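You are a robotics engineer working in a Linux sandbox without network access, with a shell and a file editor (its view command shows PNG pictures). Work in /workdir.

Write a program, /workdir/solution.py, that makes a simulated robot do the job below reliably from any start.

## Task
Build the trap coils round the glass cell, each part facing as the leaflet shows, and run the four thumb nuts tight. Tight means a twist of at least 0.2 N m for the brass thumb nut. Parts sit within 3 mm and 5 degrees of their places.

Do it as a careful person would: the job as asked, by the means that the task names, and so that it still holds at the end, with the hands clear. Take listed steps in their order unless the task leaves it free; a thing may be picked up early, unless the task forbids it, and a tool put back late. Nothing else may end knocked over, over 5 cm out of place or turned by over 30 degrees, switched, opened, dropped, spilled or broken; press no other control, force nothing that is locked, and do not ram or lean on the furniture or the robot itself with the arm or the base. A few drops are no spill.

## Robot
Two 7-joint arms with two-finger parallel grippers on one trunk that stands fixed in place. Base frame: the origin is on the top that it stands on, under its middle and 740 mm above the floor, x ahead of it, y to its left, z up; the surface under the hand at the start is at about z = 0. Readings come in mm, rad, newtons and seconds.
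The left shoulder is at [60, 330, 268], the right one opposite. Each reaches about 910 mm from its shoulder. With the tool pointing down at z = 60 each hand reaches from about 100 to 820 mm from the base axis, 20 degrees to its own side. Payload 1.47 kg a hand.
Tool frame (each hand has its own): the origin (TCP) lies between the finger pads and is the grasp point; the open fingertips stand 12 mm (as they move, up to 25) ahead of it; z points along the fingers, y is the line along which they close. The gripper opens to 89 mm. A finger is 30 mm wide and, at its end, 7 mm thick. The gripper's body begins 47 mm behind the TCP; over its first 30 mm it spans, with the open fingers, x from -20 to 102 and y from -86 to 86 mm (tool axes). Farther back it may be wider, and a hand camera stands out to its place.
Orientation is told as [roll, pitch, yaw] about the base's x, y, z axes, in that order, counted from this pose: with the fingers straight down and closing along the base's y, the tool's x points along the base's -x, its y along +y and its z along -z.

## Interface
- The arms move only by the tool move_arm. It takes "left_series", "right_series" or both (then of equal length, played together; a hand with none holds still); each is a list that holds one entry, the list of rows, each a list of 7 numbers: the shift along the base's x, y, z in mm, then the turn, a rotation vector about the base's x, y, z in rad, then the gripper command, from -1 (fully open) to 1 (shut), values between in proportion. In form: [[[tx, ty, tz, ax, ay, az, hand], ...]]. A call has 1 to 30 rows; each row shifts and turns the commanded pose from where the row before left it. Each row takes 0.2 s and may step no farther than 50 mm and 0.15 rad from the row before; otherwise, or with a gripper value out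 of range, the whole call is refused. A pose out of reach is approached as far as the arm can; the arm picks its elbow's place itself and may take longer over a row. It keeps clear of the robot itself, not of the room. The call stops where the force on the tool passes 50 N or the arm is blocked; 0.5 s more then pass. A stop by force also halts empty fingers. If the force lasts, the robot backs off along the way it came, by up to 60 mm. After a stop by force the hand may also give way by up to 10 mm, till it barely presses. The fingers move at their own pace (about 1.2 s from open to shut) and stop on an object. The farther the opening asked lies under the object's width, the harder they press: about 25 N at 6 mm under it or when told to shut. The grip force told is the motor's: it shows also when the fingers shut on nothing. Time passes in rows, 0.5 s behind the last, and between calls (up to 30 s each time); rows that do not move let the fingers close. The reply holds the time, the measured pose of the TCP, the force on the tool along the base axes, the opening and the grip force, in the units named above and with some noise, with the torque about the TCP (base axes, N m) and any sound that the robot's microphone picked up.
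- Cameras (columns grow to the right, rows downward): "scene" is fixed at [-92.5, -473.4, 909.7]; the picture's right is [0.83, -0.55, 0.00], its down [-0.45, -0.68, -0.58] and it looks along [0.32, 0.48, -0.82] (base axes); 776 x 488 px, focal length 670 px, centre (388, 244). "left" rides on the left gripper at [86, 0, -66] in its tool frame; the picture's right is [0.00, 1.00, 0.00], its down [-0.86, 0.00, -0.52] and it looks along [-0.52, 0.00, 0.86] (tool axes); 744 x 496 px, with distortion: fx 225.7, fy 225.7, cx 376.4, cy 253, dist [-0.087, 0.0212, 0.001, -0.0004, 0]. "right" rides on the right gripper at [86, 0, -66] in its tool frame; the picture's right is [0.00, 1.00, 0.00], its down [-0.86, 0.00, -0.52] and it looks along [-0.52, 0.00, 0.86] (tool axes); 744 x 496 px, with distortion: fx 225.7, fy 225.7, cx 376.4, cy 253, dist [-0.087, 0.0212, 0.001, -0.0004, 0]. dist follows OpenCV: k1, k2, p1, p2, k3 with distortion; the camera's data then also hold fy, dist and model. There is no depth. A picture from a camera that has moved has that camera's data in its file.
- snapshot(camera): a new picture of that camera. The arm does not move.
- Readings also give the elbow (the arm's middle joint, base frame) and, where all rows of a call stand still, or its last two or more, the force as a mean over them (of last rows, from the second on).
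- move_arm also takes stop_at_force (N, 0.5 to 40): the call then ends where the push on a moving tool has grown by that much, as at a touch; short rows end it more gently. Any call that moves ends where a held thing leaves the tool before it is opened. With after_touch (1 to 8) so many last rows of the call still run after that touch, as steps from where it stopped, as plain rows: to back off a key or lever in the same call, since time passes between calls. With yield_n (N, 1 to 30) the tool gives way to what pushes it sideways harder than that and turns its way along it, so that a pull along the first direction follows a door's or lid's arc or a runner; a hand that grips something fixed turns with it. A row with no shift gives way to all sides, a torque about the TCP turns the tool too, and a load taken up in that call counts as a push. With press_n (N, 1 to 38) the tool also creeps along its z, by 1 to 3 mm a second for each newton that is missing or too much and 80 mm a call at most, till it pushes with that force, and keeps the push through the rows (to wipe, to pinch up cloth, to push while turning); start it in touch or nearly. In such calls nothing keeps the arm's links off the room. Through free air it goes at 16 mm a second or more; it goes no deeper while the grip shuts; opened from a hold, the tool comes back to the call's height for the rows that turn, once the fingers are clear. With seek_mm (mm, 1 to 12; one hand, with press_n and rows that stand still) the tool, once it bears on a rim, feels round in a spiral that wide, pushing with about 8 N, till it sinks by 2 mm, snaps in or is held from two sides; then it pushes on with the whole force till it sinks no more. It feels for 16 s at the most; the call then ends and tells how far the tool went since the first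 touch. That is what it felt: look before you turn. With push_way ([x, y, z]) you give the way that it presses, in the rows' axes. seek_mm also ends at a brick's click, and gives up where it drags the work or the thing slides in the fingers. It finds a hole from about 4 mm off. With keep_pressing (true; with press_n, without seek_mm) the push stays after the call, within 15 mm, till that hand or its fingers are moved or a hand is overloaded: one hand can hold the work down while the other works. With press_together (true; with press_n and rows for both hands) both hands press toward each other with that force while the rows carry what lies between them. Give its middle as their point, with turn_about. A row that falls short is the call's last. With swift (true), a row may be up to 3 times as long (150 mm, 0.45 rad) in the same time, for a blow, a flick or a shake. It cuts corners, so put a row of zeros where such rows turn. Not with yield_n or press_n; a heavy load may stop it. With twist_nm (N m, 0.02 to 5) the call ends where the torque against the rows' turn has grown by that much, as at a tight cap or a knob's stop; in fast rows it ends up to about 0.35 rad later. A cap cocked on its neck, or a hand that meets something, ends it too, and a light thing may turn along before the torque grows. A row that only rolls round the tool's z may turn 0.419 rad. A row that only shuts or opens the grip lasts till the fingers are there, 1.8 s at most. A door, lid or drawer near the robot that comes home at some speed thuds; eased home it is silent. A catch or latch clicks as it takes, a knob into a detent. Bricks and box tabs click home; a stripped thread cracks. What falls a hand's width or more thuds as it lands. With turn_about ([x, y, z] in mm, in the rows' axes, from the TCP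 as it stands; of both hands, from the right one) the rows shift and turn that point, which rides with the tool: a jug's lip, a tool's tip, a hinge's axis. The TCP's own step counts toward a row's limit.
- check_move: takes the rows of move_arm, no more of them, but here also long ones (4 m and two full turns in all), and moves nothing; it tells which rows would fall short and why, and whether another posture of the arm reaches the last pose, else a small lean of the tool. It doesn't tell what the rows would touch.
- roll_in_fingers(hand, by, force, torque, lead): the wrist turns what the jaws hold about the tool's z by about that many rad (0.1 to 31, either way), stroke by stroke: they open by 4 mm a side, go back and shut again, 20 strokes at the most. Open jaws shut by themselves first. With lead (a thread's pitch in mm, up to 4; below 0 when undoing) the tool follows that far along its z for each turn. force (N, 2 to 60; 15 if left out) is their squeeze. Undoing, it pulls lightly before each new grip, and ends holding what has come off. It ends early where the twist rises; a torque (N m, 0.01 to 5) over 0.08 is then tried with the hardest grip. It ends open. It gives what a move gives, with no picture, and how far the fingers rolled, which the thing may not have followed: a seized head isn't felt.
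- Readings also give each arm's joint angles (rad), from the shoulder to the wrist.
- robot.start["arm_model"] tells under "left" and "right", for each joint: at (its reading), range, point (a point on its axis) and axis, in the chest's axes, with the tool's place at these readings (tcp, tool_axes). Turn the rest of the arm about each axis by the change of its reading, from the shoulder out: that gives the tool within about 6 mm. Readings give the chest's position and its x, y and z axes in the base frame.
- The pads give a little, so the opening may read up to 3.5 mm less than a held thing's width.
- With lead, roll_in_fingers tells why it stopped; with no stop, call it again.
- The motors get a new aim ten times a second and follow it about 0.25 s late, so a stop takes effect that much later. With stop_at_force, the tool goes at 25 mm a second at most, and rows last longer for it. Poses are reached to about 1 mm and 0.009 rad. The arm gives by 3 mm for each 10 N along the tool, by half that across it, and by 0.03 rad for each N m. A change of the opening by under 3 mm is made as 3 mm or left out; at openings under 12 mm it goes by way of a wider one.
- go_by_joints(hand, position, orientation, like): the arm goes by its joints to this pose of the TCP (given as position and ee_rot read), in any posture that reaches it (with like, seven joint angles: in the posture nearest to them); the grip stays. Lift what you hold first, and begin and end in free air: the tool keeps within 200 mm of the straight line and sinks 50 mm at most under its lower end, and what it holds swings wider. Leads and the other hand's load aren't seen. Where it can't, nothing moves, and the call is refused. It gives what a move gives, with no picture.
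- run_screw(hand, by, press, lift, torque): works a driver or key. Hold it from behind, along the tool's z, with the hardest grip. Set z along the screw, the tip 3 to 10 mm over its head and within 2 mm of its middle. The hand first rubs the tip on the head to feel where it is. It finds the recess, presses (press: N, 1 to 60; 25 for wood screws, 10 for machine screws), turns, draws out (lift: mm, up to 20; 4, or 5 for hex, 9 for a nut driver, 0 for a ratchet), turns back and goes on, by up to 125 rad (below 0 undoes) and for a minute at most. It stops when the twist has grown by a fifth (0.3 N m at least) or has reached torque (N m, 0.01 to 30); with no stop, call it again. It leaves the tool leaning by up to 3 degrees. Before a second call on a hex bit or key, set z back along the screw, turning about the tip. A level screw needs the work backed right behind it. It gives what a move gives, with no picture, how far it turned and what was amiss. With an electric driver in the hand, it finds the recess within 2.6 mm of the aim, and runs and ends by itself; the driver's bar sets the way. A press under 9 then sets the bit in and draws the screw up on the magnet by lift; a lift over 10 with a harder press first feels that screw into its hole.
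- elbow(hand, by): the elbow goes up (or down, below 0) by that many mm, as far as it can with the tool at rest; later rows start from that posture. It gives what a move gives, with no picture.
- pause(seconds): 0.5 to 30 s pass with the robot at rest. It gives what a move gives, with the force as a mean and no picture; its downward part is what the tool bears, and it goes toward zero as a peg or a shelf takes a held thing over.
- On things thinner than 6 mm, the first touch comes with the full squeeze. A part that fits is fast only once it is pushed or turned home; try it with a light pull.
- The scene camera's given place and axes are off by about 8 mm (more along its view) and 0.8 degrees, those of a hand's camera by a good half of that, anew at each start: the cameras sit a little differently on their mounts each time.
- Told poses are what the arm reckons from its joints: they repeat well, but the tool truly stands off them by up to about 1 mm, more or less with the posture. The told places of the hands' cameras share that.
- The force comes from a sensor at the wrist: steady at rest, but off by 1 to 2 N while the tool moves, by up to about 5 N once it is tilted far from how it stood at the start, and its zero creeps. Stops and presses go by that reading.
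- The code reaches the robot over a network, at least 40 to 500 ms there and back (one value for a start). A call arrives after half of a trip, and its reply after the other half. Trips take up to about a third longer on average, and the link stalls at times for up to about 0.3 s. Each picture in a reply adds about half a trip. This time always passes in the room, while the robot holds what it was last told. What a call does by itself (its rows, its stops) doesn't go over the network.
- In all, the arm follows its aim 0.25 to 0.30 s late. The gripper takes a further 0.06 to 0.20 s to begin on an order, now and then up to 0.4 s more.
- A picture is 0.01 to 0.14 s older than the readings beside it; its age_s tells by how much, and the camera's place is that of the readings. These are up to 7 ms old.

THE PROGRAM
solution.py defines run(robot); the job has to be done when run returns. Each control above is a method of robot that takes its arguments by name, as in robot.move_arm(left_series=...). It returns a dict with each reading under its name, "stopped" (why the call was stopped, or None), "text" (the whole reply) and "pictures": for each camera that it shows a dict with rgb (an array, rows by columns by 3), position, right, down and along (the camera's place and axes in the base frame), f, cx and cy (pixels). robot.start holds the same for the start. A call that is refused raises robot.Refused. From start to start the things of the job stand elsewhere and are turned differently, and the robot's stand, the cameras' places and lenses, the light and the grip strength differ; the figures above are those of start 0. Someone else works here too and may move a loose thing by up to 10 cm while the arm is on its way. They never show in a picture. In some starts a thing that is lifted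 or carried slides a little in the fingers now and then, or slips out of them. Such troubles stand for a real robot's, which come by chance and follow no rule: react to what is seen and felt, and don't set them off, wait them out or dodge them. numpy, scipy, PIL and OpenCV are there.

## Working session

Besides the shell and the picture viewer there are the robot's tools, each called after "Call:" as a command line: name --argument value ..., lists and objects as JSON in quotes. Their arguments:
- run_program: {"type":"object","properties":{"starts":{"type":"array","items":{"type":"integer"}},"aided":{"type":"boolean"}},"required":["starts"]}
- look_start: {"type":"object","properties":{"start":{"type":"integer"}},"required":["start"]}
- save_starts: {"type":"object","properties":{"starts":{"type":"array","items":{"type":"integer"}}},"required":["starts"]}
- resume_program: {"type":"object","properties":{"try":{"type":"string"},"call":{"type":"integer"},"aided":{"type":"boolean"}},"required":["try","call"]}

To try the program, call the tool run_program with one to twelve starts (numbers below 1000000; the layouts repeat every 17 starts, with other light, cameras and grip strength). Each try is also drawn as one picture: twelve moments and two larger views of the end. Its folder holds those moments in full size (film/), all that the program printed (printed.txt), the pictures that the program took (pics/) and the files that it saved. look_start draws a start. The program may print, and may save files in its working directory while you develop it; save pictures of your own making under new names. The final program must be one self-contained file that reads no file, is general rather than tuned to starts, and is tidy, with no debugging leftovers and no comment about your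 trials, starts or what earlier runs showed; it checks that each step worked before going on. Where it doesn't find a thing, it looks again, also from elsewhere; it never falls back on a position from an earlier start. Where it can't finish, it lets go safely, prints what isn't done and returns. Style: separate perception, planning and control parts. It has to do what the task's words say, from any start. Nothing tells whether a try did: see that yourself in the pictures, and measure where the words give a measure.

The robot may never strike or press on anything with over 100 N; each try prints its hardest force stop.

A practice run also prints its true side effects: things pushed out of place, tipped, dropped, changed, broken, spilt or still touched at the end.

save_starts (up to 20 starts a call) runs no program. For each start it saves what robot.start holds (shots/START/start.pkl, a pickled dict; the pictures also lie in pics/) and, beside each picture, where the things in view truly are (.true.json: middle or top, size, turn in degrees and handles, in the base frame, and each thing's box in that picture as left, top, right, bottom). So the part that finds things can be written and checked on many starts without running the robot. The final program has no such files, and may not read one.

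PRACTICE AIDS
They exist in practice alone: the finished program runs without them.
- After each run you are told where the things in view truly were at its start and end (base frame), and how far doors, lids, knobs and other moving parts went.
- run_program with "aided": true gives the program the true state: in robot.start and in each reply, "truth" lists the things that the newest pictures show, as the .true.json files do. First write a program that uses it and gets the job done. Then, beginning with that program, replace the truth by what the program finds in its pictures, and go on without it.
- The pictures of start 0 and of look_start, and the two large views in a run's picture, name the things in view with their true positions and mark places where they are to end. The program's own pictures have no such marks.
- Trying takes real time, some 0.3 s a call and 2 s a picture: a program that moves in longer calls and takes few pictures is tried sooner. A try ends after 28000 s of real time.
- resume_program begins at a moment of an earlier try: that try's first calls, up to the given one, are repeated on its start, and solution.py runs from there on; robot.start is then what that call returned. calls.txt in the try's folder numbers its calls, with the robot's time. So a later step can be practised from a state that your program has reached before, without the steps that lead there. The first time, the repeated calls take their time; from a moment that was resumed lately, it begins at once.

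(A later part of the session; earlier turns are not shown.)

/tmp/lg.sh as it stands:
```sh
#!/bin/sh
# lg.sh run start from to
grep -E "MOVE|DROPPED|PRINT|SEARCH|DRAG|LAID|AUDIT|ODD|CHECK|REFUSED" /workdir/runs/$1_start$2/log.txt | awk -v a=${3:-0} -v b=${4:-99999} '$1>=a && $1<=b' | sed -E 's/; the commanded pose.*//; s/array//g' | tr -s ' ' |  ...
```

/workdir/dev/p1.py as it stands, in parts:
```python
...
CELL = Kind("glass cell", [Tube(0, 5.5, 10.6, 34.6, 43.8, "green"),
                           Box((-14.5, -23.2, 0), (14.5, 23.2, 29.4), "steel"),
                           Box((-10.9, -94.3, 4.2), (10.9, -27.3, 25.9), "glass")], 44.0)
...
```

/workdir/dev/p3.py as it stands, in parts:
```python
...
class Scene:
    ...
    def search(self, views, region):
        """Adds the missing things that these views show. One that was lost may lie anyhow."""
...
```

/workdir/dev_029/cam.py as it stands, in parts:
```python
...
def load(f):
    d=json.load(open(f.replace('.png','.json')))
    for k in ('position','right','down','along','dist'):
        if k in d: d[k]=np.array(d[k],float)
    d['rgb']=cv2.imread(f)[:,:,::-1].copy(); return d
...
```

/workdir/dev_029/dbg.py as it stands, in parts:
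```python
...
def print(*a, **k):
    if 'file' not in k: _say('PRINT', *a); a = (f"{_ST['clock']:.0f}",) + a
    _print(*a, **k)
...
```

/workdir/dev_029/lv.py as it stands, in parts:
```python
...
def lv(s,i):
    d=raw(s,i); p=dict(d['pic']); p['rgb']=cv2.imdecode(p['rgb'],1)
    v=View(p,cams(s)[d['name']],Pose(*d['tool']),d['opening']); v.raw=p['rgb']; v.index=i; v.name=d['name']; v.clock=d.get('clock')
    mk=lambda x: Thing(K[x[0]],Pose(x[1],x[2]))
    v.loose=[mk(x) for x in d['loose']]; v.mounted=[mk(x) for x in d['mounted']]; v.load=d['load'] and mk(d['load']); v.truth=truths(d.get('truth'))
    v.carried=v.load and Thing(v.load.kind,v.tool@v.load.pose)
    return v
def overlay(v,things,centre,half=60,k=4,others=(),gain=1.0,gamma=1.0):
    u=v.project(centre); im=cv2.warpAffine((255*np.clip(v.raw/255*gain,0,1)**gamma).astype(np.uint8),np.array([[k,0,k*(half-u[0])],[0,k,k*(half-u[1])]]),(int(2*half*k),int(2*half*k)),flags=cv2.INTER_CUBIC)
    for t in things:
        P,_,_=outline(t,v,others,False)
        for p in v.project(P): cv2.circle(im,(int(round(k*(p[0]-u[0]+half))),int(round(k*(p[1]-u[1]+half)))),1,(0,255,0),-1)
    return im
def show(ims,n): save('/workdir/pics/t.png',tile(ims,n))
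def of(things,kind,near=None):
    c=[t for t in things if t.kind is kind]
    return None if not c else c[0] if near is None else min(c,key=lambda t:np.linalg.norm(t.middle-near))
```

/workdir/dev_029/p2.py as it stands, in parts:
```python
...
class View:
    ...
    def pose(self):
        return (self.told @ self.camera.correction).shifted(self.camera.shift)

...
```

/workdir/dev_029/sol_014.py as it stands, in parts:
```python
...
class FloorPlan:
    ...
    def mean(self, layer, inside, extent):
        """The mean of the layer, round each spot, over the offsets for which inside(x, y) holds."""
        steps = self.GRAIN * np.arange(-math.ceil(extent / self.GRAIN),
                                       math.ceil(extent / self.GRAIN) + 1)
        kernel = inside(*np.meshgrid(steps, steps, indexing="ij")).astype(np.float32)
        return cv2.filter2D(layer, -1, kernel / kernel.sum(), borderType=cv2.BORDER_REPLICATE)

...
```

```bash
cd /workdir && echo 79; awk '$1>=350 && $1<=520' runs/032_start79/log.txt | grep -v -E "settle|lower|bear" | cut -c1-200; echo 80; awk '$1>=250 && $1<=640' runs/032_start80/log.txt | grep -v -E "settle|lower|bear" | cut -c1-200
```

```text
79
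  358.4 c218   grip 0.0 r p[485.01 -65.57  62.4 ] F[ 0.8 -0.1 -0.4] w14.9 tw3.40
  363.4 c222   view 33 r p[368.11 135.03 197.4 ] F[ 0.3 -0.4 -0.6] w14.9 tw3.74
  363.4 c222   refit carry spacer q0.85 d[ 1.28 -0.18 -1.44] r[-1.81 48.4   0.88]
  363.4 c222 INSERT spacer seated [366.42 139.19  97.42] entry 177.9
  372.4 c229   TRY sound [371.27 140.4  177.96] sunk 3.36
  381.7 c237   TRY feel [367.14 136.7  174.56] sunk 7.46
  386.9 c239   SLIDE True 0.84
  388.2 c240   grip 27.0 r p[366.81 136.53  95.  ] F[ 0.5 -0.7 -0.2] w27.1 tw3.63
  391.4 c244   view 34 r p[367.31 136.83 185.6 ] F[ 0.7 -0.4 -0.5] w27.1 tw3.71
  391.4 c244   refit inspect spacer q0.56 d[0.61 0.09 0.01] r[ 0.  0. -0.]
  391.4 c245 MOVE spacer [ 599.53 -175.81   28.8 ] arm -1 seat from t0 w15.2 roll0.00 lean 0 0 twist 1.3 4.1 D487
  401.7 c249   view 35 r p[ 599.71 -176.27   99.5 ] F[ 0.2 -0.8 -0.5] w27.1 tw1.19
  401.7 c249   review *spacer [ 0.   -0.55] q0.67 | thumb nut [0. 0.] q0.78
  409.2 c255   grip 0.0 r p[ 599.61 -175.77   62.8 ] F[ 0.5 -0.3 -0.5] w15.5 tw1.16
  418.2 c259   view 36 r p[290.21 115.93 198.  ] F[ 0.2 -0.7 -0.3] w15.5 tw3.99
  418.2 c259   refit carry spacer q0.76 d[ 3.88  0.65 -7.17] r[ 0.06 95.89 -0.78]
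  418.2 c259 INSERT spacer seated [284.52 124.64 103.03] entry 183.5
  428.5 c267   TRY sound [288.89 127.07 183.54] sunk 6.74
  431.9 c272   view 37 r p[285.31 124.23 204.6 ] F[ 0.3 -0.6 -0.6] w15.2 tw3.88
  431.9 c272   refit carry spacer q0.75 d[ 0.04  0.12 -0.  ] r[ 0.31  0.05 -3.02]
  431.9 c272 INSERT spacer seated [284.46 124.67 103.03] entry 183.5
  436.8 c275   TRY sound [288.83 127.08 183.53] sunk 7.13
  440.3 c280   view 38 r p[285.11 124.63 204.4 ] F[-0.1 -0.1 -0.7] w15.2 tw3.88
  440.3 c280   refit carry spacer q0.72 d[ 0.52 -0.08  0.  ] r[ 0.04  0.06 -0.43]
  440.3 c280 INSERT spacer seated [284.29 125.17 102.97] entry 183.5
  445.2 c283   TRY sound [288.67 127.6  183.48] sunk 6.78
  446.1 c284 PRINT Spacer: it doesn't go on.
  450.3 c288   view 39 r p[200.01  69.13 204.5 ] F[ 0.2 -0.5 -0.2] w15.2 tw3.04
  450.3 c288   refit carry spacer q0.88 d[-3.28 -0.59  5.7 ] r[ -2.19 -85.     0.52]
  461.1 c292   grip 27.0 r p[195.71  61.53  62.9 ] F[ 0.2 -0.7 -0.3] w27.1 tw2.80
  468.0 c296   view 40 r p[348.81  37.73 219.7 ] F[ 0.2 -0.5 -0.5] w88.8 tw0.88
  472.2 c299   view 41 r p[387.51  98.93 220.2 ] F[ 0.2 -0.1 -0.3] w88.8 tw2.24
  476.3 c302   view 42 r p[330.01 136.13 220.5 ] F[-0.1 -0.4 -0.2] w88.8 tw3.47
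  486.3 c304 ODD rejoint from (array([ 328.21, -538.47,  299.9 ]), array([ -86.9, -466. ,  488. ]), False) r p[ 328.01 -538.17  299.9 ] F[ 0.7 -0.4 -0.2] w88.8 tw3.14
  493.6 c307   view 43 r p[289.61  76.53 220.  ] F[ 0.  -0.6 -0.4] w88.8 tw5.43
  493.6 c307   refit locate_stand stand q0.68 d[0.11 0.07 0.  ] r[ 0.   0.  -0.2]
  493.6 c307 AUDIT [40, 41, 42, 43] stand moved [0. 0. 0.] 0.0 copper plate 0.43/152 | red coil 0.60/410 | glass cell 0.43/549 | spacer 0.79/196 | spacer 0.68/193
  501.1 c309 MOVE spacer [195.35  60.51  28.8 ] arm 1 seat from t0 w15.2 roll0.00 lean 0 0 twist 3.2 3.1 D229
  509.1 c313   view 44 l p[195.    60.52 100.3 ] F[0.7 0.4 0.1] w26.4 tw2.84
  509.1 c313   review copper plate [0. 0.] q0.55 | *spacer [0.12 1.17] q0.85
  515.5 c318   grip 0.0 l p[195.6   61.42  62.6 ] F[ 0.5  0.  -0.1] w15.8 tw2.87
  519.9 c322   view 45 l p[290.   116.42 198.  ] F[ 0.1  0.5 -0.2] w15.8 tw2.81
  519.9 c322   refit carry spacer q0.87 d[ 0.38 -0.07 -0.  ] r[-0.16 -0.54  0.01]
  519.9 c322 INSERT spacer seated [290.61 115.73  96.3 ] entry 176.8
80
  253.8 c134   view 27 l p[364.14  50.07 170.2 ] F[ 0.  -0.1 -2.1] w30.0 tw3.08
  253.8 c134   refit carry glass cell q0.50 d[ 1.43 -0.07  0.01] r[-0.97 -2.53 15.98]
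  253.8 c134 INSERT glass cell seated [363.82  49.48  83.61] entry 89.4
  262.2 c139   TRY sound [358.82  49.33  89.4 ] sunk -0.30
  271.5 c148   TRY feel [363.7   52.07  89.7 ] sunk -0.10
  282.6 c159   TRY feel [364.3   52.09  89.7 ] sunk 0.00
  289.7 c166   TRY feel [363.1   52.04  89.7 ] sunk 0.10
  299.9 c176   TRY feel [364.9   52.12  89.7 ] sunk -0.10
  307.9 c184   TRY feel [362.51  52.02  89.7 ] sunk 0.00
  311.9 c189   view 28 l p[363.64  49.37 170.1 ] F[ 0.   0.  -2.2] w30.0 tw3.05
  311.9 c189   refit carry glass cell q0.46 d[-0.21 -0.18 -0.  ] r[-1.26  0.94  3.01]
  311.9 c189 INSERT glass cell seated [363.53  49.65  83.6 ] entry 89.4
  325.4 c199   TRY sound [358.54  49.52  89.4 ] sunk -0.20
  331.8 c205   TRY feel [363.36  53.88  89.6 ] sunk -0.10
  342.8 c216   TRY feel [363.96  53.9   89.6 ] sunk -0.00
  354.1 c227   TRY feel [362.76  53.85  89.6 ] sunk -0.00
  364.3 c237   TRY feel [364.56  53.93  89.6 ] sunk -0.00
  370.2 c243   TRY feel [362.16  53.83  89.6 ] sunk -0.10
  375.2 c248   TRY feel [365.16  53.95  89.6 ] sunk -0.00
  381.1 c254   TRY feel [361.56  53.81  89.6 ] sunk 0.10
  385.1 c259   view 29 l p[363.64  49.37 170.3 ] F[ 0.2 -0.2 -1.8] w30.0 tw3.02
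  385.1 c259   refit carry glass cell q0.48 d[ 0.02  0.18 -0.01] r[-1.35  1.59 -2.14]
  385.1 c259 INSERT glass cell seated [363.71  49.58  83.61] entry 89.4
  397.5 c268   TRY sound [358.71  49.45  89.42] sunk -0.28
  402.6 c273   TRY feel [363.53  53.69  89.69] sunk 0.19
  413.8 c284   TRY feel [364.13  53.71  89.69] sunk 0.19
  420.9 c291   TRY feel [362.93  53.66  89.69] sunk 0.29
  425.8 c296   TRY feel [364.73  53.73  89.69] sunk -0.11
  432.8 c303   TRY feel [362.34  53.64  89.69] sunk 0.09
  437.9 c308   TRY feel [365.33  53.76  89.69] sunk 0.09
  443.0 c313   TRY feel [361.74  53.61  89.69] sunk 0.09
  454.2 c324   TRY feel [365.93  53.78  89.69] sunk 0.09
  460.4 c330   TRY feel [361.14  53.59  89.69] sunk -0.01
  465.6 c335   TRY feel [366.53  53.81  89.69] sunk -0.21
  472.8 c342   TRY feel [360.54  53.56  89.69] sunk 0.19
  473.6 c343 PRINT Glass cell: it doesn't go on.
  480.4 c347   view 30 l p[365.44 359.97 170.5 ] F[ 0.7 -0.4 -2. ] w30.0 tw3.67
  480.4 c347   refit carry glass cell q0.52 d[-0.2   0.05  0.  ] r[ -0.08   1.24 -22.33]
  490.7 c351   grip 42.0 l p[364.94 360.17  36.  ] F[ 0.4 -0.5  0.4] w42.4 tw3.76
  498.2 c355 ODD rejoint from (array([328.04, 537.27, 311.  ]), array([-82.1, 509.9, 458. ]), False) l p[328.64 538.47 299.5 ] F[0.7 0.1 0.3] w42.4 tw3.15
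  504.7 c358   view 31 l p[350.44 178.47 220.8 ] F[ 0.5 -0.2  0.2] w88.8 tw4.93
  514.9 c362   view 32 l p[409.74 137.57 220.4 ] F[0.6 0.2 0.2] w88.8 tw3.66
  518.8 c365   view 33 l p[372.44  80.67 220.5 ] F[ 0.2  0.1 -0.1] w88.8 tw2.36
  522.9 c368   view 34 l p[311.84 119.07 220.7 ] F[0.4 0.  0.1] w88.8 tw0.78
  522.9 c368   refit locate_stand stand q0.64 d[-0.18  0.07 -0.  ] r[0.   0.   1.47]
  522.9 c368 AUDIT [31, 32, 33, 34] stand moved [0. 0. 0.] 0.0 copper plate 0.50/203 | red coil 0.58/566
  522.9 c369 MOVE glass cell [359.67 360.05  22.  ] arm 1 seat from t0 w30.0 roll-0.00 lean 0 0 twist 3.0 2.3 D226
  532.6 c373   view 35 l p[359.54 359.97 100.1 ] F[ 0.6 -0.4  0.2] w42.0 tw2.89
  532.6 c373   review *glass cell [2.95 0.3 ] q0.45
  541.6 c379   grip 0.0 l p[362.54 359.97  35.1 ] F[0.5 0.3 0.6] w30.0 tw2.96
  547.6 c383   view 36 l p[363.74  55.07 171.1 ] F[ 0.5  0.  -2.2] w30.0 tw2.24
  547.6 c383   refit carry glass cell q0.52 d[ 1.11  0.2  -0.  ] r[-0.12 -2.27 -2.64]
  547.6 c383 INSERT glass cell seated [364.03  53.82  83.31] entry 89.1
  555.3 c387   TRY sound [359.04  53.57  89.1 ] sunk -0.30
  565.1 c396   TRY feel [363.92  56.52  89.41] sunk 3.11
  571.5 c401   NESTLE True -0.41 moved [ 0.56  1.48 -3.1 ]
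  572.7 c402   grip 42.0 l p[363.74  54.97  83.2 ] F[ 0.2 -0.1  0.4] w42.4 tw2.40
  575.9 c406   view 37 l p[363.54  54.17 183.3 ] F[ 0.6 -0.2  0.6] w42.4 tw2.24
  575.9 c406   refit inspect glass cell q0.56 d[-0.27 -0.01 -0.11] r[0.   0.   8.75]
  575.9 c407 MOVE spacer [375.21 -36.7   28.8 ] arm 1 seat from t0 w15.2 roll0.00 lean 0 0 twist 3.2 3.2 D410
  583.0 c411   view 38 l p[375.84 -36.53 100.1 ] F[0.5 0.  0.3] w27.6 tw3.40
  583.0 c411   review *spacer [-0.59  1.17] q0.85 | thumb nut [0. 0.] q0.44 | thumb nut [0. 0.] q0.34
  589.5 c416   grip 0.0 l p[374.44 -35.73  62.7 ] F[ 0.4 -0.1  0.1] w15.6 tw3.47
  594.3 c420   view 39 l p[319.14 166.77 197.1 ] F[ 0.7 -0.3  0.3] w15.6 tw2.96
  594.3 c420   refit carry spacer q0.87 d[1.12 0.22 0.  ] r[0.31 0.4  0.2 ]
  594.3 c420 INSERT spacer seated [319.99 166.68  96.4 ] entry 176.9
  603.7 c428   TRY sound [317.66 162.25 176.87] sunk 0.67
  607.6 c431   TRY feel [319.51 166.93 176.23] sunk 7.43
  612.4 c433   SLIDE True 0.67
  613.7 c434   grip 27.0 l p[319.74 166.47  96.2 ] F[0.5 0.3 0.1] w27.2 tw3.00
  616.8 c438   view 40 l p[320.04 166.67 184.8 ] F[ 0.3 -0.2  0.4] w27.2 tw2.98
  616.8 c438   refit inspect spacer q0.88 d[ 4.37 -2.31 -3.69] r[-14.07 -26.29  -0.06]
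  621.8 c441   view 41 l p[293.74 151.57 190.5 ] F[0.4 0.  0.5] w88.8 tw1.14
  626.6 c444   view 42 l p[344.04 150.47 190.1 ] F[ 0.6 -0.1  0.4] w88.8 tw2.91
  631.5 c447   view 43 l p[321.54 197.27 189.6 ] F[ 0.4 -0.1  0.5] w88.8 tw4.67
  631.5 c447   refit inspect spacer q0.68 d[ 0.26 -0.13  0.11] r[0. 0. 0.]
  637.4 c449 MOVE spacer [ 344.34 -328.25   28.8 ] arm -1 seat from t0 w15.2 roll0.00 lean 0 0 twist 3.1 2.6 D212
```

```bash
cd /workdir && awk '$1>=225 && $1<=255' runs/032_start80/log.txt | cut -c1-200; grep -h -A12 -E "MOVE copper plate.*from t0 .*lean (10|20)" runs/0{19,2,3}*/log.txt | grep -E "MOVE|grip 0|PRINT" | cut -c1-170; cat > /tmp/t21.py <<'EOF'
exec(open('/workdir/dev/lv.py').read())
f='/workdir/runs/032_start80'
ims=[]
for i in (26,27,28,35,36):
    v=lv(f,i); t=v.carried or of(v.loose,CELL)
    ims.append(overlay(v,[t],t.middle,half=110,k=2.2))
    print(i, v.load and v.load.pose.t)
show(ims,3)
EOF
python3 /tmp/t21.py
```

```text
  227.0 c120   view 25 l p[359.24 156.27 183.6 ] F[ 0.4  0.1 -0.1] w41.2 tw3.49
  227.0 c120   refit inspect red coil q0.65 d[-0.85  0.12 -0.  ] r[ 0.   0.  -3.1]
  227.0 c121 MOVE glass cell [189.23 437.62  22.  ] arm 1 seat from t0 w30.0 roll0.00 lean 15 15 twist 4.0 2.5 D129
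  235.5 c123   lower 102.7 l p[187.54 442.37 102.8 ] F[0.4 0.3 0.2] w41.2 tw3.99
  236.3 c125   view 26 l p[187.54 442.37 102.9 ] F[0.5 0.5 0.4] w41.2 tw3.99
  236.3 c125   review *glass cell [-0.25 -0.72] q0.47
  239.5 c127   settle 2 miss 0.25 l p[187.34 441.27  74.7 ] F[0.6 0.2 0.4] w41.2 tw3.97
  243.0 c128   lower 39.0 l p[187.84 440.77  39.1 ] F[0.8 0.6 0.5] w41.2 tw4.80
  244.1 c129   lower 36.0 l p[187.74 440.77  35.5 ] F[0.5 0.4 0.6] w41.2 tw4.80
  245.3 c130   grip 0.0 l p[187.64 440.67  35.4 ] F[0.2 0.1 0.6] w30.0 tw4.80
  253.8 c134   view 27 l p[364.14  50.07 170.2 ] F[ 0.  -0.1 -2.1] w30.0 tw3.08
  253.8 c134   refit carry glass cell q0.50 d[ 1.43 -0.07  0.01] r[-0.97 -2.53 15.98]
  253.8 c134 INSERT glass cell seated [363.82  49.48  83.61] entry 89.4
  736.6 c470 MOVE copper plate [ 82.11 188.     4.  ] arm 1 seat from t0 w30.5 roll0.00 lean 10 10 twist 3.0 0.6 D117
  758.1 c483   grip 0.0 l p[108.23 188.9   28.3 ] F[-0.6  1.1  0.6] w30.4 tw3.61
  835.0 c478 MOVE copper plate [ 76.98 188.29   4.  ] arm 1 seat from t0 w30.5 roll0.00 lean 10 10 twist 3.1 0.6 D115
  853.3 c486   grip 0.0 l p[104.24 189.74  28.5 ] F[-1.5  0.6  0.7] w30.4 tw3.56
 1030.2 c573 MOVE copper plate [187.86 274.71   4.  ] arm 1 seat from t0 w30.5 roll0.00 lean 10 10 twist 3.1 0.4 D111
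 1062.4 c582   grip 0.0 l p[199.93 299.23  28.1 ] F[-0.2 -0.1 -0.1] w30.4 tw3.75
 1063.8 c583 PRINT Copper plate: it slipped out of the fingers.
  662.9 c404 MOVE copper plate [ 77.59 187.9    4.  ] arm 1 seat from t0 w30.5 roll0.00 lean 10 10 twist 3.0 0.6 D116
  681.3 c414   grip 0.0 l p[104.56 188.52  28.  ] F[0.  1.8 2.3] w30.3 tw3.63
  968.6 c448 MOVE copper plate [159.84 226.74   4.  ] arm 1 seat from t0 w30.5 roll0.00 lean 10 10 twist 2.5 1.4 D122
  989.0 c459   grip 0.0 l p[187.29 225.89  32.6 ] F[ 0.1  1.3 12.9] w24.5 tw3.25
  991.8 c461 PRINT Copper plate: the fingers didn't close on it.
 1030.2 c477 MOVE copper plate [158.16 217.63   4.  ] arm 1 seat from t0 w30.5 roll0.00 lean 10 10 twist 2.7 1.4 D128
 1056.0 c487   grip 0.0 l p[185.49 222.89  32.2 ] F[ 0.7  1.1 12. ] w24.7 tw3.49
 1058.8 c489 PRINT Copper plate: the fingers didn't close on it.
 1094.8 c505 MOVE copper plate [158.25 209.01   4.  ] arm 1 seat from t0 w30.5 roll0.00 lean 10 10 twist 2.9 1.4 D132
 1124.3 c518   grip 0.0 l p[184.19 218.19  32.7 ] F[-0.5  1.5 10. ] w24.5 tw2.72
 1127.1 c520 PRINT Copper plate: the fingers didn't close on it.
  821.0 c576 MOVE copper plate [155.79 189.4    4.  ] arm 1 seat from t0 w30.5 roll0.00 lean 10 10 twist 4.0 2.3 D144
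  834.4 c584   grip 0.0 l p[159.54 161.97  28.1 ] F[0.4 0.4 0.8] w34.0 tw3.59
  552.9 c353 MOVE copper plate [ 78.12 190.46   4.  ] arm 1 seat from t0 w30.5 roll0.00 lean 10 10 twist 3.0 0.6 D114
  569.1 c361   grip 0.0 l p[105.33 190.8   28.3 ] F[0.4 1.9 1.9] w30.4 tw3.63
  534.6 c351 MOVE copper plate [218.41 413.83   4.  ] arm 1 seat from t0 w30.5 roll0.00 lean 10 10 twist 3.6 5.1 D158
  549.2 c360   grip 0.0 l p[241.85 399.5   28.5 ] F[-1.2 -0.9  0.8] w30.4 tw3.71
26 None
27 [ 5.34  0.   35.22]
28 [ 3.96 -0.07 35.59]
35 None
36 [ 0.01  0.   35.1 ]
```

View /workdir/pics/t.png

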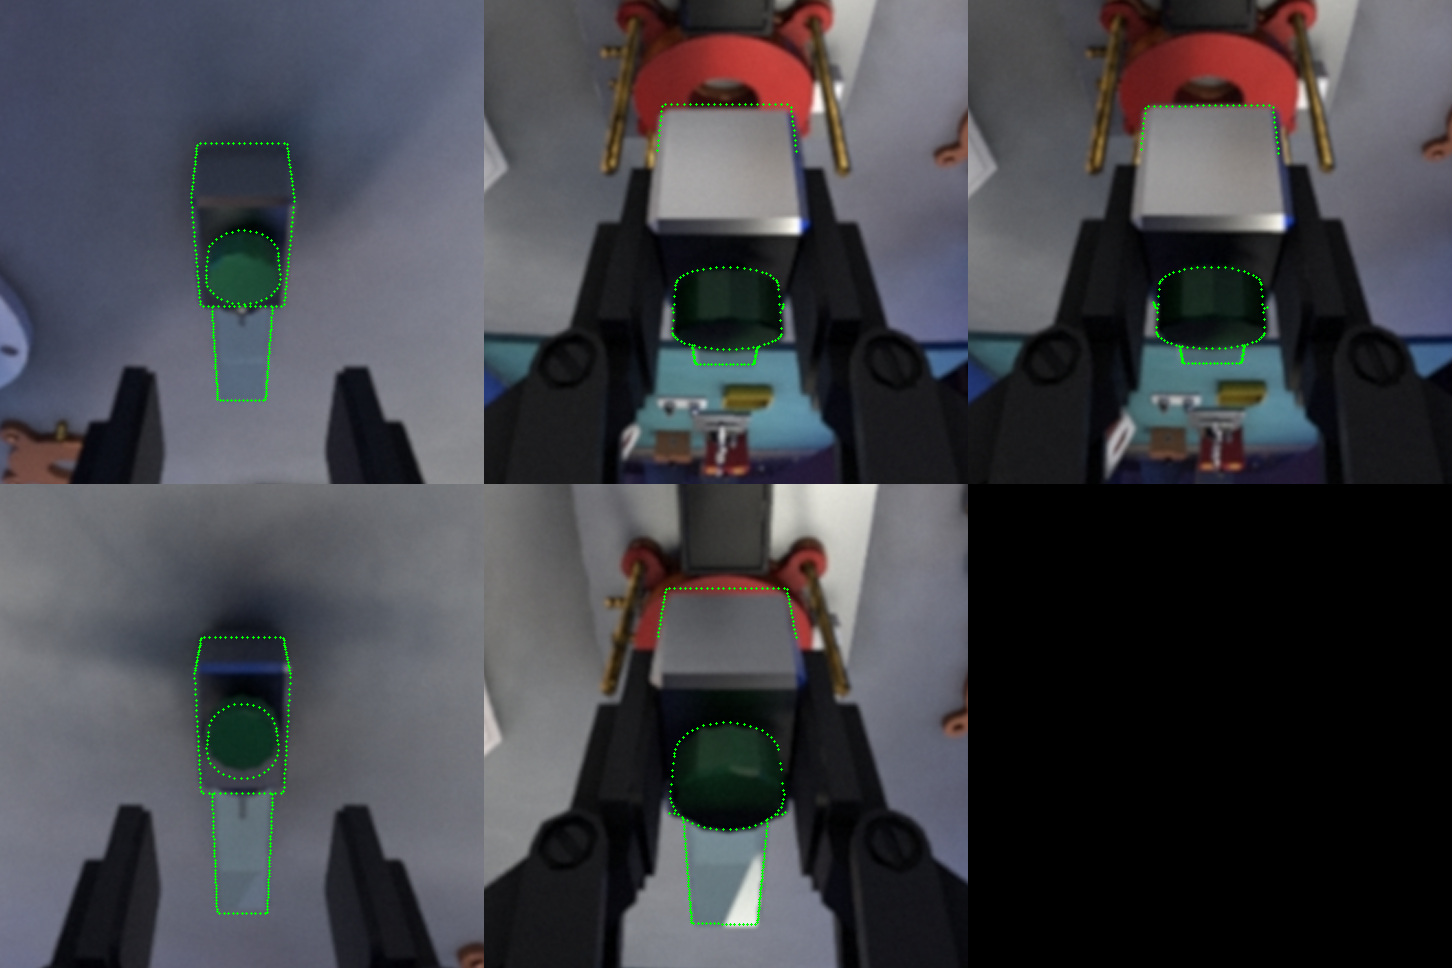

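```bash
cd /workdir && for d in runs/029_start* runs/032_start*; do echo "$d: $(awk '/MOVE glass cell/{f=1} /MOVE spacer/{f=0} f' $d/log.txt | grep -E "MOVE|refit carry|TRY feel|NESTLE|refit inspect" | sed -E 's/.*MOVE.*(lean [0-9]+).*/\1/; s/.*refit carry glass cell (q[0-9.]+) d\[ *([-0-9.]+) +([-0-9.]+) .* ([-0-9.]+) *\]$/\1 dx\2 dy\3 yaw\4/; s/.*TRY feel.*sunk (.*)/s\1/; s/.*NESTLE (True|False) +([-0-9.]+) moved \[ *([-0-9.]+) +([-0-9.]+).*/N \3,\4/; s/.*refit inspect.* ([-0-9.]+) *\]$/I \1/' | head -14 | tr '\n' ' ')" | cut -c10-230; done
```

```text
start65: lean 0 q0.52 dx0.27 dy-0.02 yaw-5.72 s3.09 N 0.59,3.38 I 6.96 
start66: lean 0 q0.39 dx0.11 dy0. yaw2.87 s-0.01 s2.79 N -0.45,3.01 I -7.91 
start67: lean 0 q0.62 dx0.39 dy0.2 yaw-1.16 s3.20 N -0.08,2.6 I -21.64 I -1.5 
start68: lean 0 q0.38 dx-0. dy0.35 yaw3.69 s2.99 N -0.39,3.58 I -0.85 
start69: lean 0 q0.51 dx0.74 dy0.14 yaw7.42 s-0.18 s-0.08 s-0.18 s-0.18 s-0.08 q0.52 dx-0. dy0. yaw-2.55 s3.02 N -0.01,3.51 I -3. I -4.48 
start70: lean 0 q0.55 dx-0.47 dy0.33 yaw-1.08 s3.11 N 0.01,3.51 I 6.82 
start71: lean 0 q0.53 dx0.71 dy-0.17 yaw-3.62 s2.81 N -0.42,3.21 I -9.58 
start72: lean 0 q0.56 dx0.27 dy0.48 yaw-0.06 s3.00 N -0.29,1.9 I 9.25 
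start73: lean 0 q0.49 dx-0.07 dy0.06 yaw-7.91 s3.09 N -0.18,3.14 I 12.8 
start74: lean 0 q0.34 dx0.01 dy0.35 yaw-12.46 s3.02 N 0.11,2.6 I -0.64 
start75: lean 15 lean 15 q0.53 dx1.52 dy0.16 yaw-3.84 s3.01 N 0.7,2.3 I 15.21 
start76: lean 0 q0.42 dx-0.04 dy0.28 yaw-0.32 s3.20 N 0.2,3.3 I -0.1 
start77: lean 0 q0.36 dx1.04 dy0.03 yaw0.51 s3.00 N 0.15,4.89 I -0.65 
start78: lean 0 q0.28 dx-0.23 dy0.29 yaw-8.63 s2.91 N 0.1,3.35 I 1.26 
start79: lean 30 q0.39 dx2.17 dy0.19 yaw-4.48 s3.20 N -0.25,2.74 I 7.58 
start80: lean 15 q0.50 dx1.43 dy-0.07 yaw15.98 s-0.10 s0.00 s0.10 s-0.10 s0.00 q0.46 dx-0.21 dy-0.18 yaw3.01 s-0.10 s-0.00 s-0.00 s-0.00 s-0.10 s-0.00 
start81: lean 0 q0.64 dx0.34 dy0.24 yaw5.8 s-0.11 s-0.01 s3.09 N -0.66,2.72 I -6.03 
start82: lean 0 q0.51 dx0.71 dy-0.03 yaw5.42 s2.79 N -0.03,2.8 I 6.2 
start83: lean 0 q0.55 dx0.19 dy0.26 yaw-2.59 lean 0 q0.51 dx0.22 dy0.24 yaw2.63 lean 0 q0.52 dx-1.08 dy0.16 yaw7.62 lean 0 q0.55 dx-1.3 dy-0.14 yaw10.26 lean 0 q0.42 dx0.12 dy-0.06 yaw-3.74 lean 0 q0.54 dx-1.04 dy0.07 yaw
start84: lean 0 q0.59 dx0.8 dy-0.06 yaw-9.58 s2.80 N -0.05,3.71 I -5.57 
start85: lean 0 q0.40 dx0.22 dy0.14 yaw-1.28 s0.00 s2.90 N 0.06,3.96 I -2.73 
start86: lean 0 q0.57 dx0.36 dy0.18 yaw2.8 s2.89 N -0.13,3.21 I 10.08 
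start87: lean 0 q0.61 dx1.28 dy0.28 yaw6.97 s3.43 N 0.14,1.59 I 0.92 
start88: lean 0 q0.51 dx0.51 dy0.13 yaw-2.39 s3.20 N -0.48,3.4 I -5.3 I -1.47 
```

```bash
cd /workdir && awk '$1>=1045 && $1<=1058 || $1>=1110 && $1<=1126' runs/032_start77/log.txt | cut -c1-150; python3 - <<'EOF'
import glob,re,numpy as np
d=[]
for f in glob.glob('/workdir/runs/03[2]_start*/log.txt')+glob.glob('/workdir/runs/029_start*/log.txt'):
    L=open(f).read().split('\n')
    for a,b in zip(L,L[1:]):
        if 'grip 0.0' in b and ' lower ' in a:
            m=re.search(r'lower ([-\d.]+) \w p\[ *([-\d.]+) +([-\d.]+) +([-\d.]+)',a)
            if m and abs(float(m[4])-float(m[1]))<3: d.append(float(m[4])-float(m[1]))
d=np.array(d); print(len(d),d.mean(),d.std(),np.percentile(d,[1,5,25,50,75,95,99]))
EOF
/tmp/lg.sh 032 88 1150 1400 220 | grep -v rejoint;  /tmp/lg.sh 032 82 400 600 220 | grep -v rejoint
```

```text
 1045.0 c481   view 49 l p[185.89 221.89 102.2 ] F[ 0.9 -0.2  0.6] w40.8 tw2.33
 1045.0 c481   review *copper plate [-0.44  0.02] q0.82
 1052.4 c484   settle 3 miss 0.16 l p[184.59 223.09  37.8 ] F[ 0.9 -0.2  0.6] w40.8 tw3.48
 1053.5 c485   lower 31.4 l p[184.59 222.99  32.1 ] F[ 1.  -0.2  0.5] w40.8 tw3.49
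 1054.6 c486   lower 28.4 l p[184.59 223.09  29.3 ] F[0.9 0.  0.5] w40.8 tw3.49
 1056.0 c487   grip 0.0 l p[185.49 222.89  32.2 ] F[ 0.7  1.1 12. ] w24.7 tw3.49
 1057.7 c488   grip 41.0 l p[185.29 222.89  32.4 ] F[1.  0.  0.6] w40.8 tw3.48
 1110.2 c507   lower 101.8 l p[183.69 219.29 101.5 ] F[1.  0.1 0.7] w40.8 tw2.48
 1111.1 c509   view 53 l p[183.69 219.39 101.5 ] F[ 0.8 -0.1  0.7] w40.8 tw2.48
 1111.1 c509   review *copper plate [-0.08 -0.16] q0.79
 1120.5 c515   settle 6 miss 0.38 l p[183.39 219.09  37.6 ] F[ 0.8 -0.1  0.6] w40.8 tw2.72
 1121.7 c516   lower 31.4 l p[183.19 219.19  31.  ] F[1.  0.  0.5] w40.8 tw2.72
 1122.8 c517   lower 28.4 l p[183.09 219.19  29.8 ] F[ 0.9 -0.1  0.7] w40.8 tw2.72
 1124.3 c518   grip 0.0 l p[184.19 218.19  32.7 ] F[-0.5  1.5 10. ] w24.5 tw2.72
 1126.0 c519   grip 41.0 l p[184.19 218.29  32.6 ] F[ 0.9 -0.1  0.4] w40.8 tw2.72
376 0.07154255319148807 0.503248768162736 [-0.9 -0.7 -0.3  0.   0.4  0.9  1.6]
 1173.2 c498 ODD elbow None {'right hand out of reach, approached as far as the arm can': 'row 1'}
 1228.6 c508 ODD elbow None {'right hand out of reach, approached as far as the arm can': 'row 1'}
 1249.5 c517 CHECK ["row 8, 9 (row 8: the arm would meet the robot's body; short by 74.0 mm and 0.0 rad; another posture of the arm reaches the last pose)"]
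 1249.5 c518 CHECK ["row 10, 11 (row 10: the arm would meet the robot's body; short by 77.0 mm and 0.0 rad; another posture of the arm reaches the last pose)"]
 1249.5 c519 CHECK ["row 12, 13 (row 12: the arm would meet the robot's body; short by 79.0 mm and 0.0 rad; another posture of the arm reaches the last pose)"]
 1249.5 c520 CHECK ["row 13, 14 (row 13: the arm would meet the robot's body; short by 81.0 mm and 0.0 rad; another posture of the arm reaches the last pose)"]
 1266.9 c522 CHECK ["row 10, 11 (row 10: the arm would meet the robot's body; short by 67.0 mm and 0.0 rad; another posture of the arm reaches the last pose)"]
 1271.6 c524 CHECK ["row 13, 14 (row 13: the arm would meet the robot's body; short by 78.0 mm and 0.0 rad; another posture of the arm reaches the last pose)"]
 1277.2 c526 MOVE thumb nut [ 163.62 -298.24 7.5 ] arm 1 relay [ 210. -105. 0.] t0 from t0 w25.2 roll0.00 lean 30 30 twist 5.1 4.6 D498
 1290.3 c532 ODD move_arm None {'left hand out of reach, approached as far as the arm can': "row 1 (row 1: the arm would meet the robot's body; short by 5.0 mm and 0.0 rad)"}
 1291.2 c533 ODD move_arm None {'left hand out of reach, approached as far as the arm can': "row 1 (row 1: the arm would meet the robot's body; short by 5.0 mm and 0.0 rad)"}
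 1292.1 c534 PRINT Thumb nut: it is out of reach.
 1305.1 c538 CHECK ["row 10, 11 (row 10: the arm would meet the robot's body; short by 81.0 mm and 0.0 rad; another posture of the arm reaches the last pose)"]
 1310.5 c540 MOVE thumb nut [ 163.41 -298.3 7.5 ] arm 1 relay [ 210. -105. 0.] t0 from t0 w25.2 roll-0.00 lean 15 15 twist 4.4 3.3 D576
 1360.7 c564 MOVE thumb nut [ 210.54 -105.15 7.5 ] arm -1 seat from t0 w25.2 roll0.00 lean 0 0 twist 3.2 3.2 D195
 407.7 c245 MOVE spacer [ 222.96 -471.28 36.8 ] arm -1 seat from t0 w15.2 roll0.00 lean 0 0 twist 3.1 3.2 D148
 451.6 c276 MOVE spacer [ 191.08 -198.57 28.8 ] arm -1 seat from t0 w15.2 roll0.00 lean 15 15 twist 3.3 2.6 D186
 473.3 c290 ODD move_arm stopped in row 6 (right hand): the held thing left the tool
 473.3 c290 PRINT Spacer: it slipped out of the fingers.
 499.3 c302 SEARCH [42, 43, 44] MISSING [] spacer [ 224. -164. 29.] t0
 509.1 c304 MOVE spacer [ 223.72 -163.79 28.8 ] arm -1 seat from t0 w15.2 roll0.00 lean 0 0 twist 3.1 2.4 D163
 577.3 c348 MOVE blue coil [ 423.7 -321.73 9.5 ] arm -1 seat from t0 w30.7 roll0.00 lean 0 0 twist 3.2 2.5 D288
```

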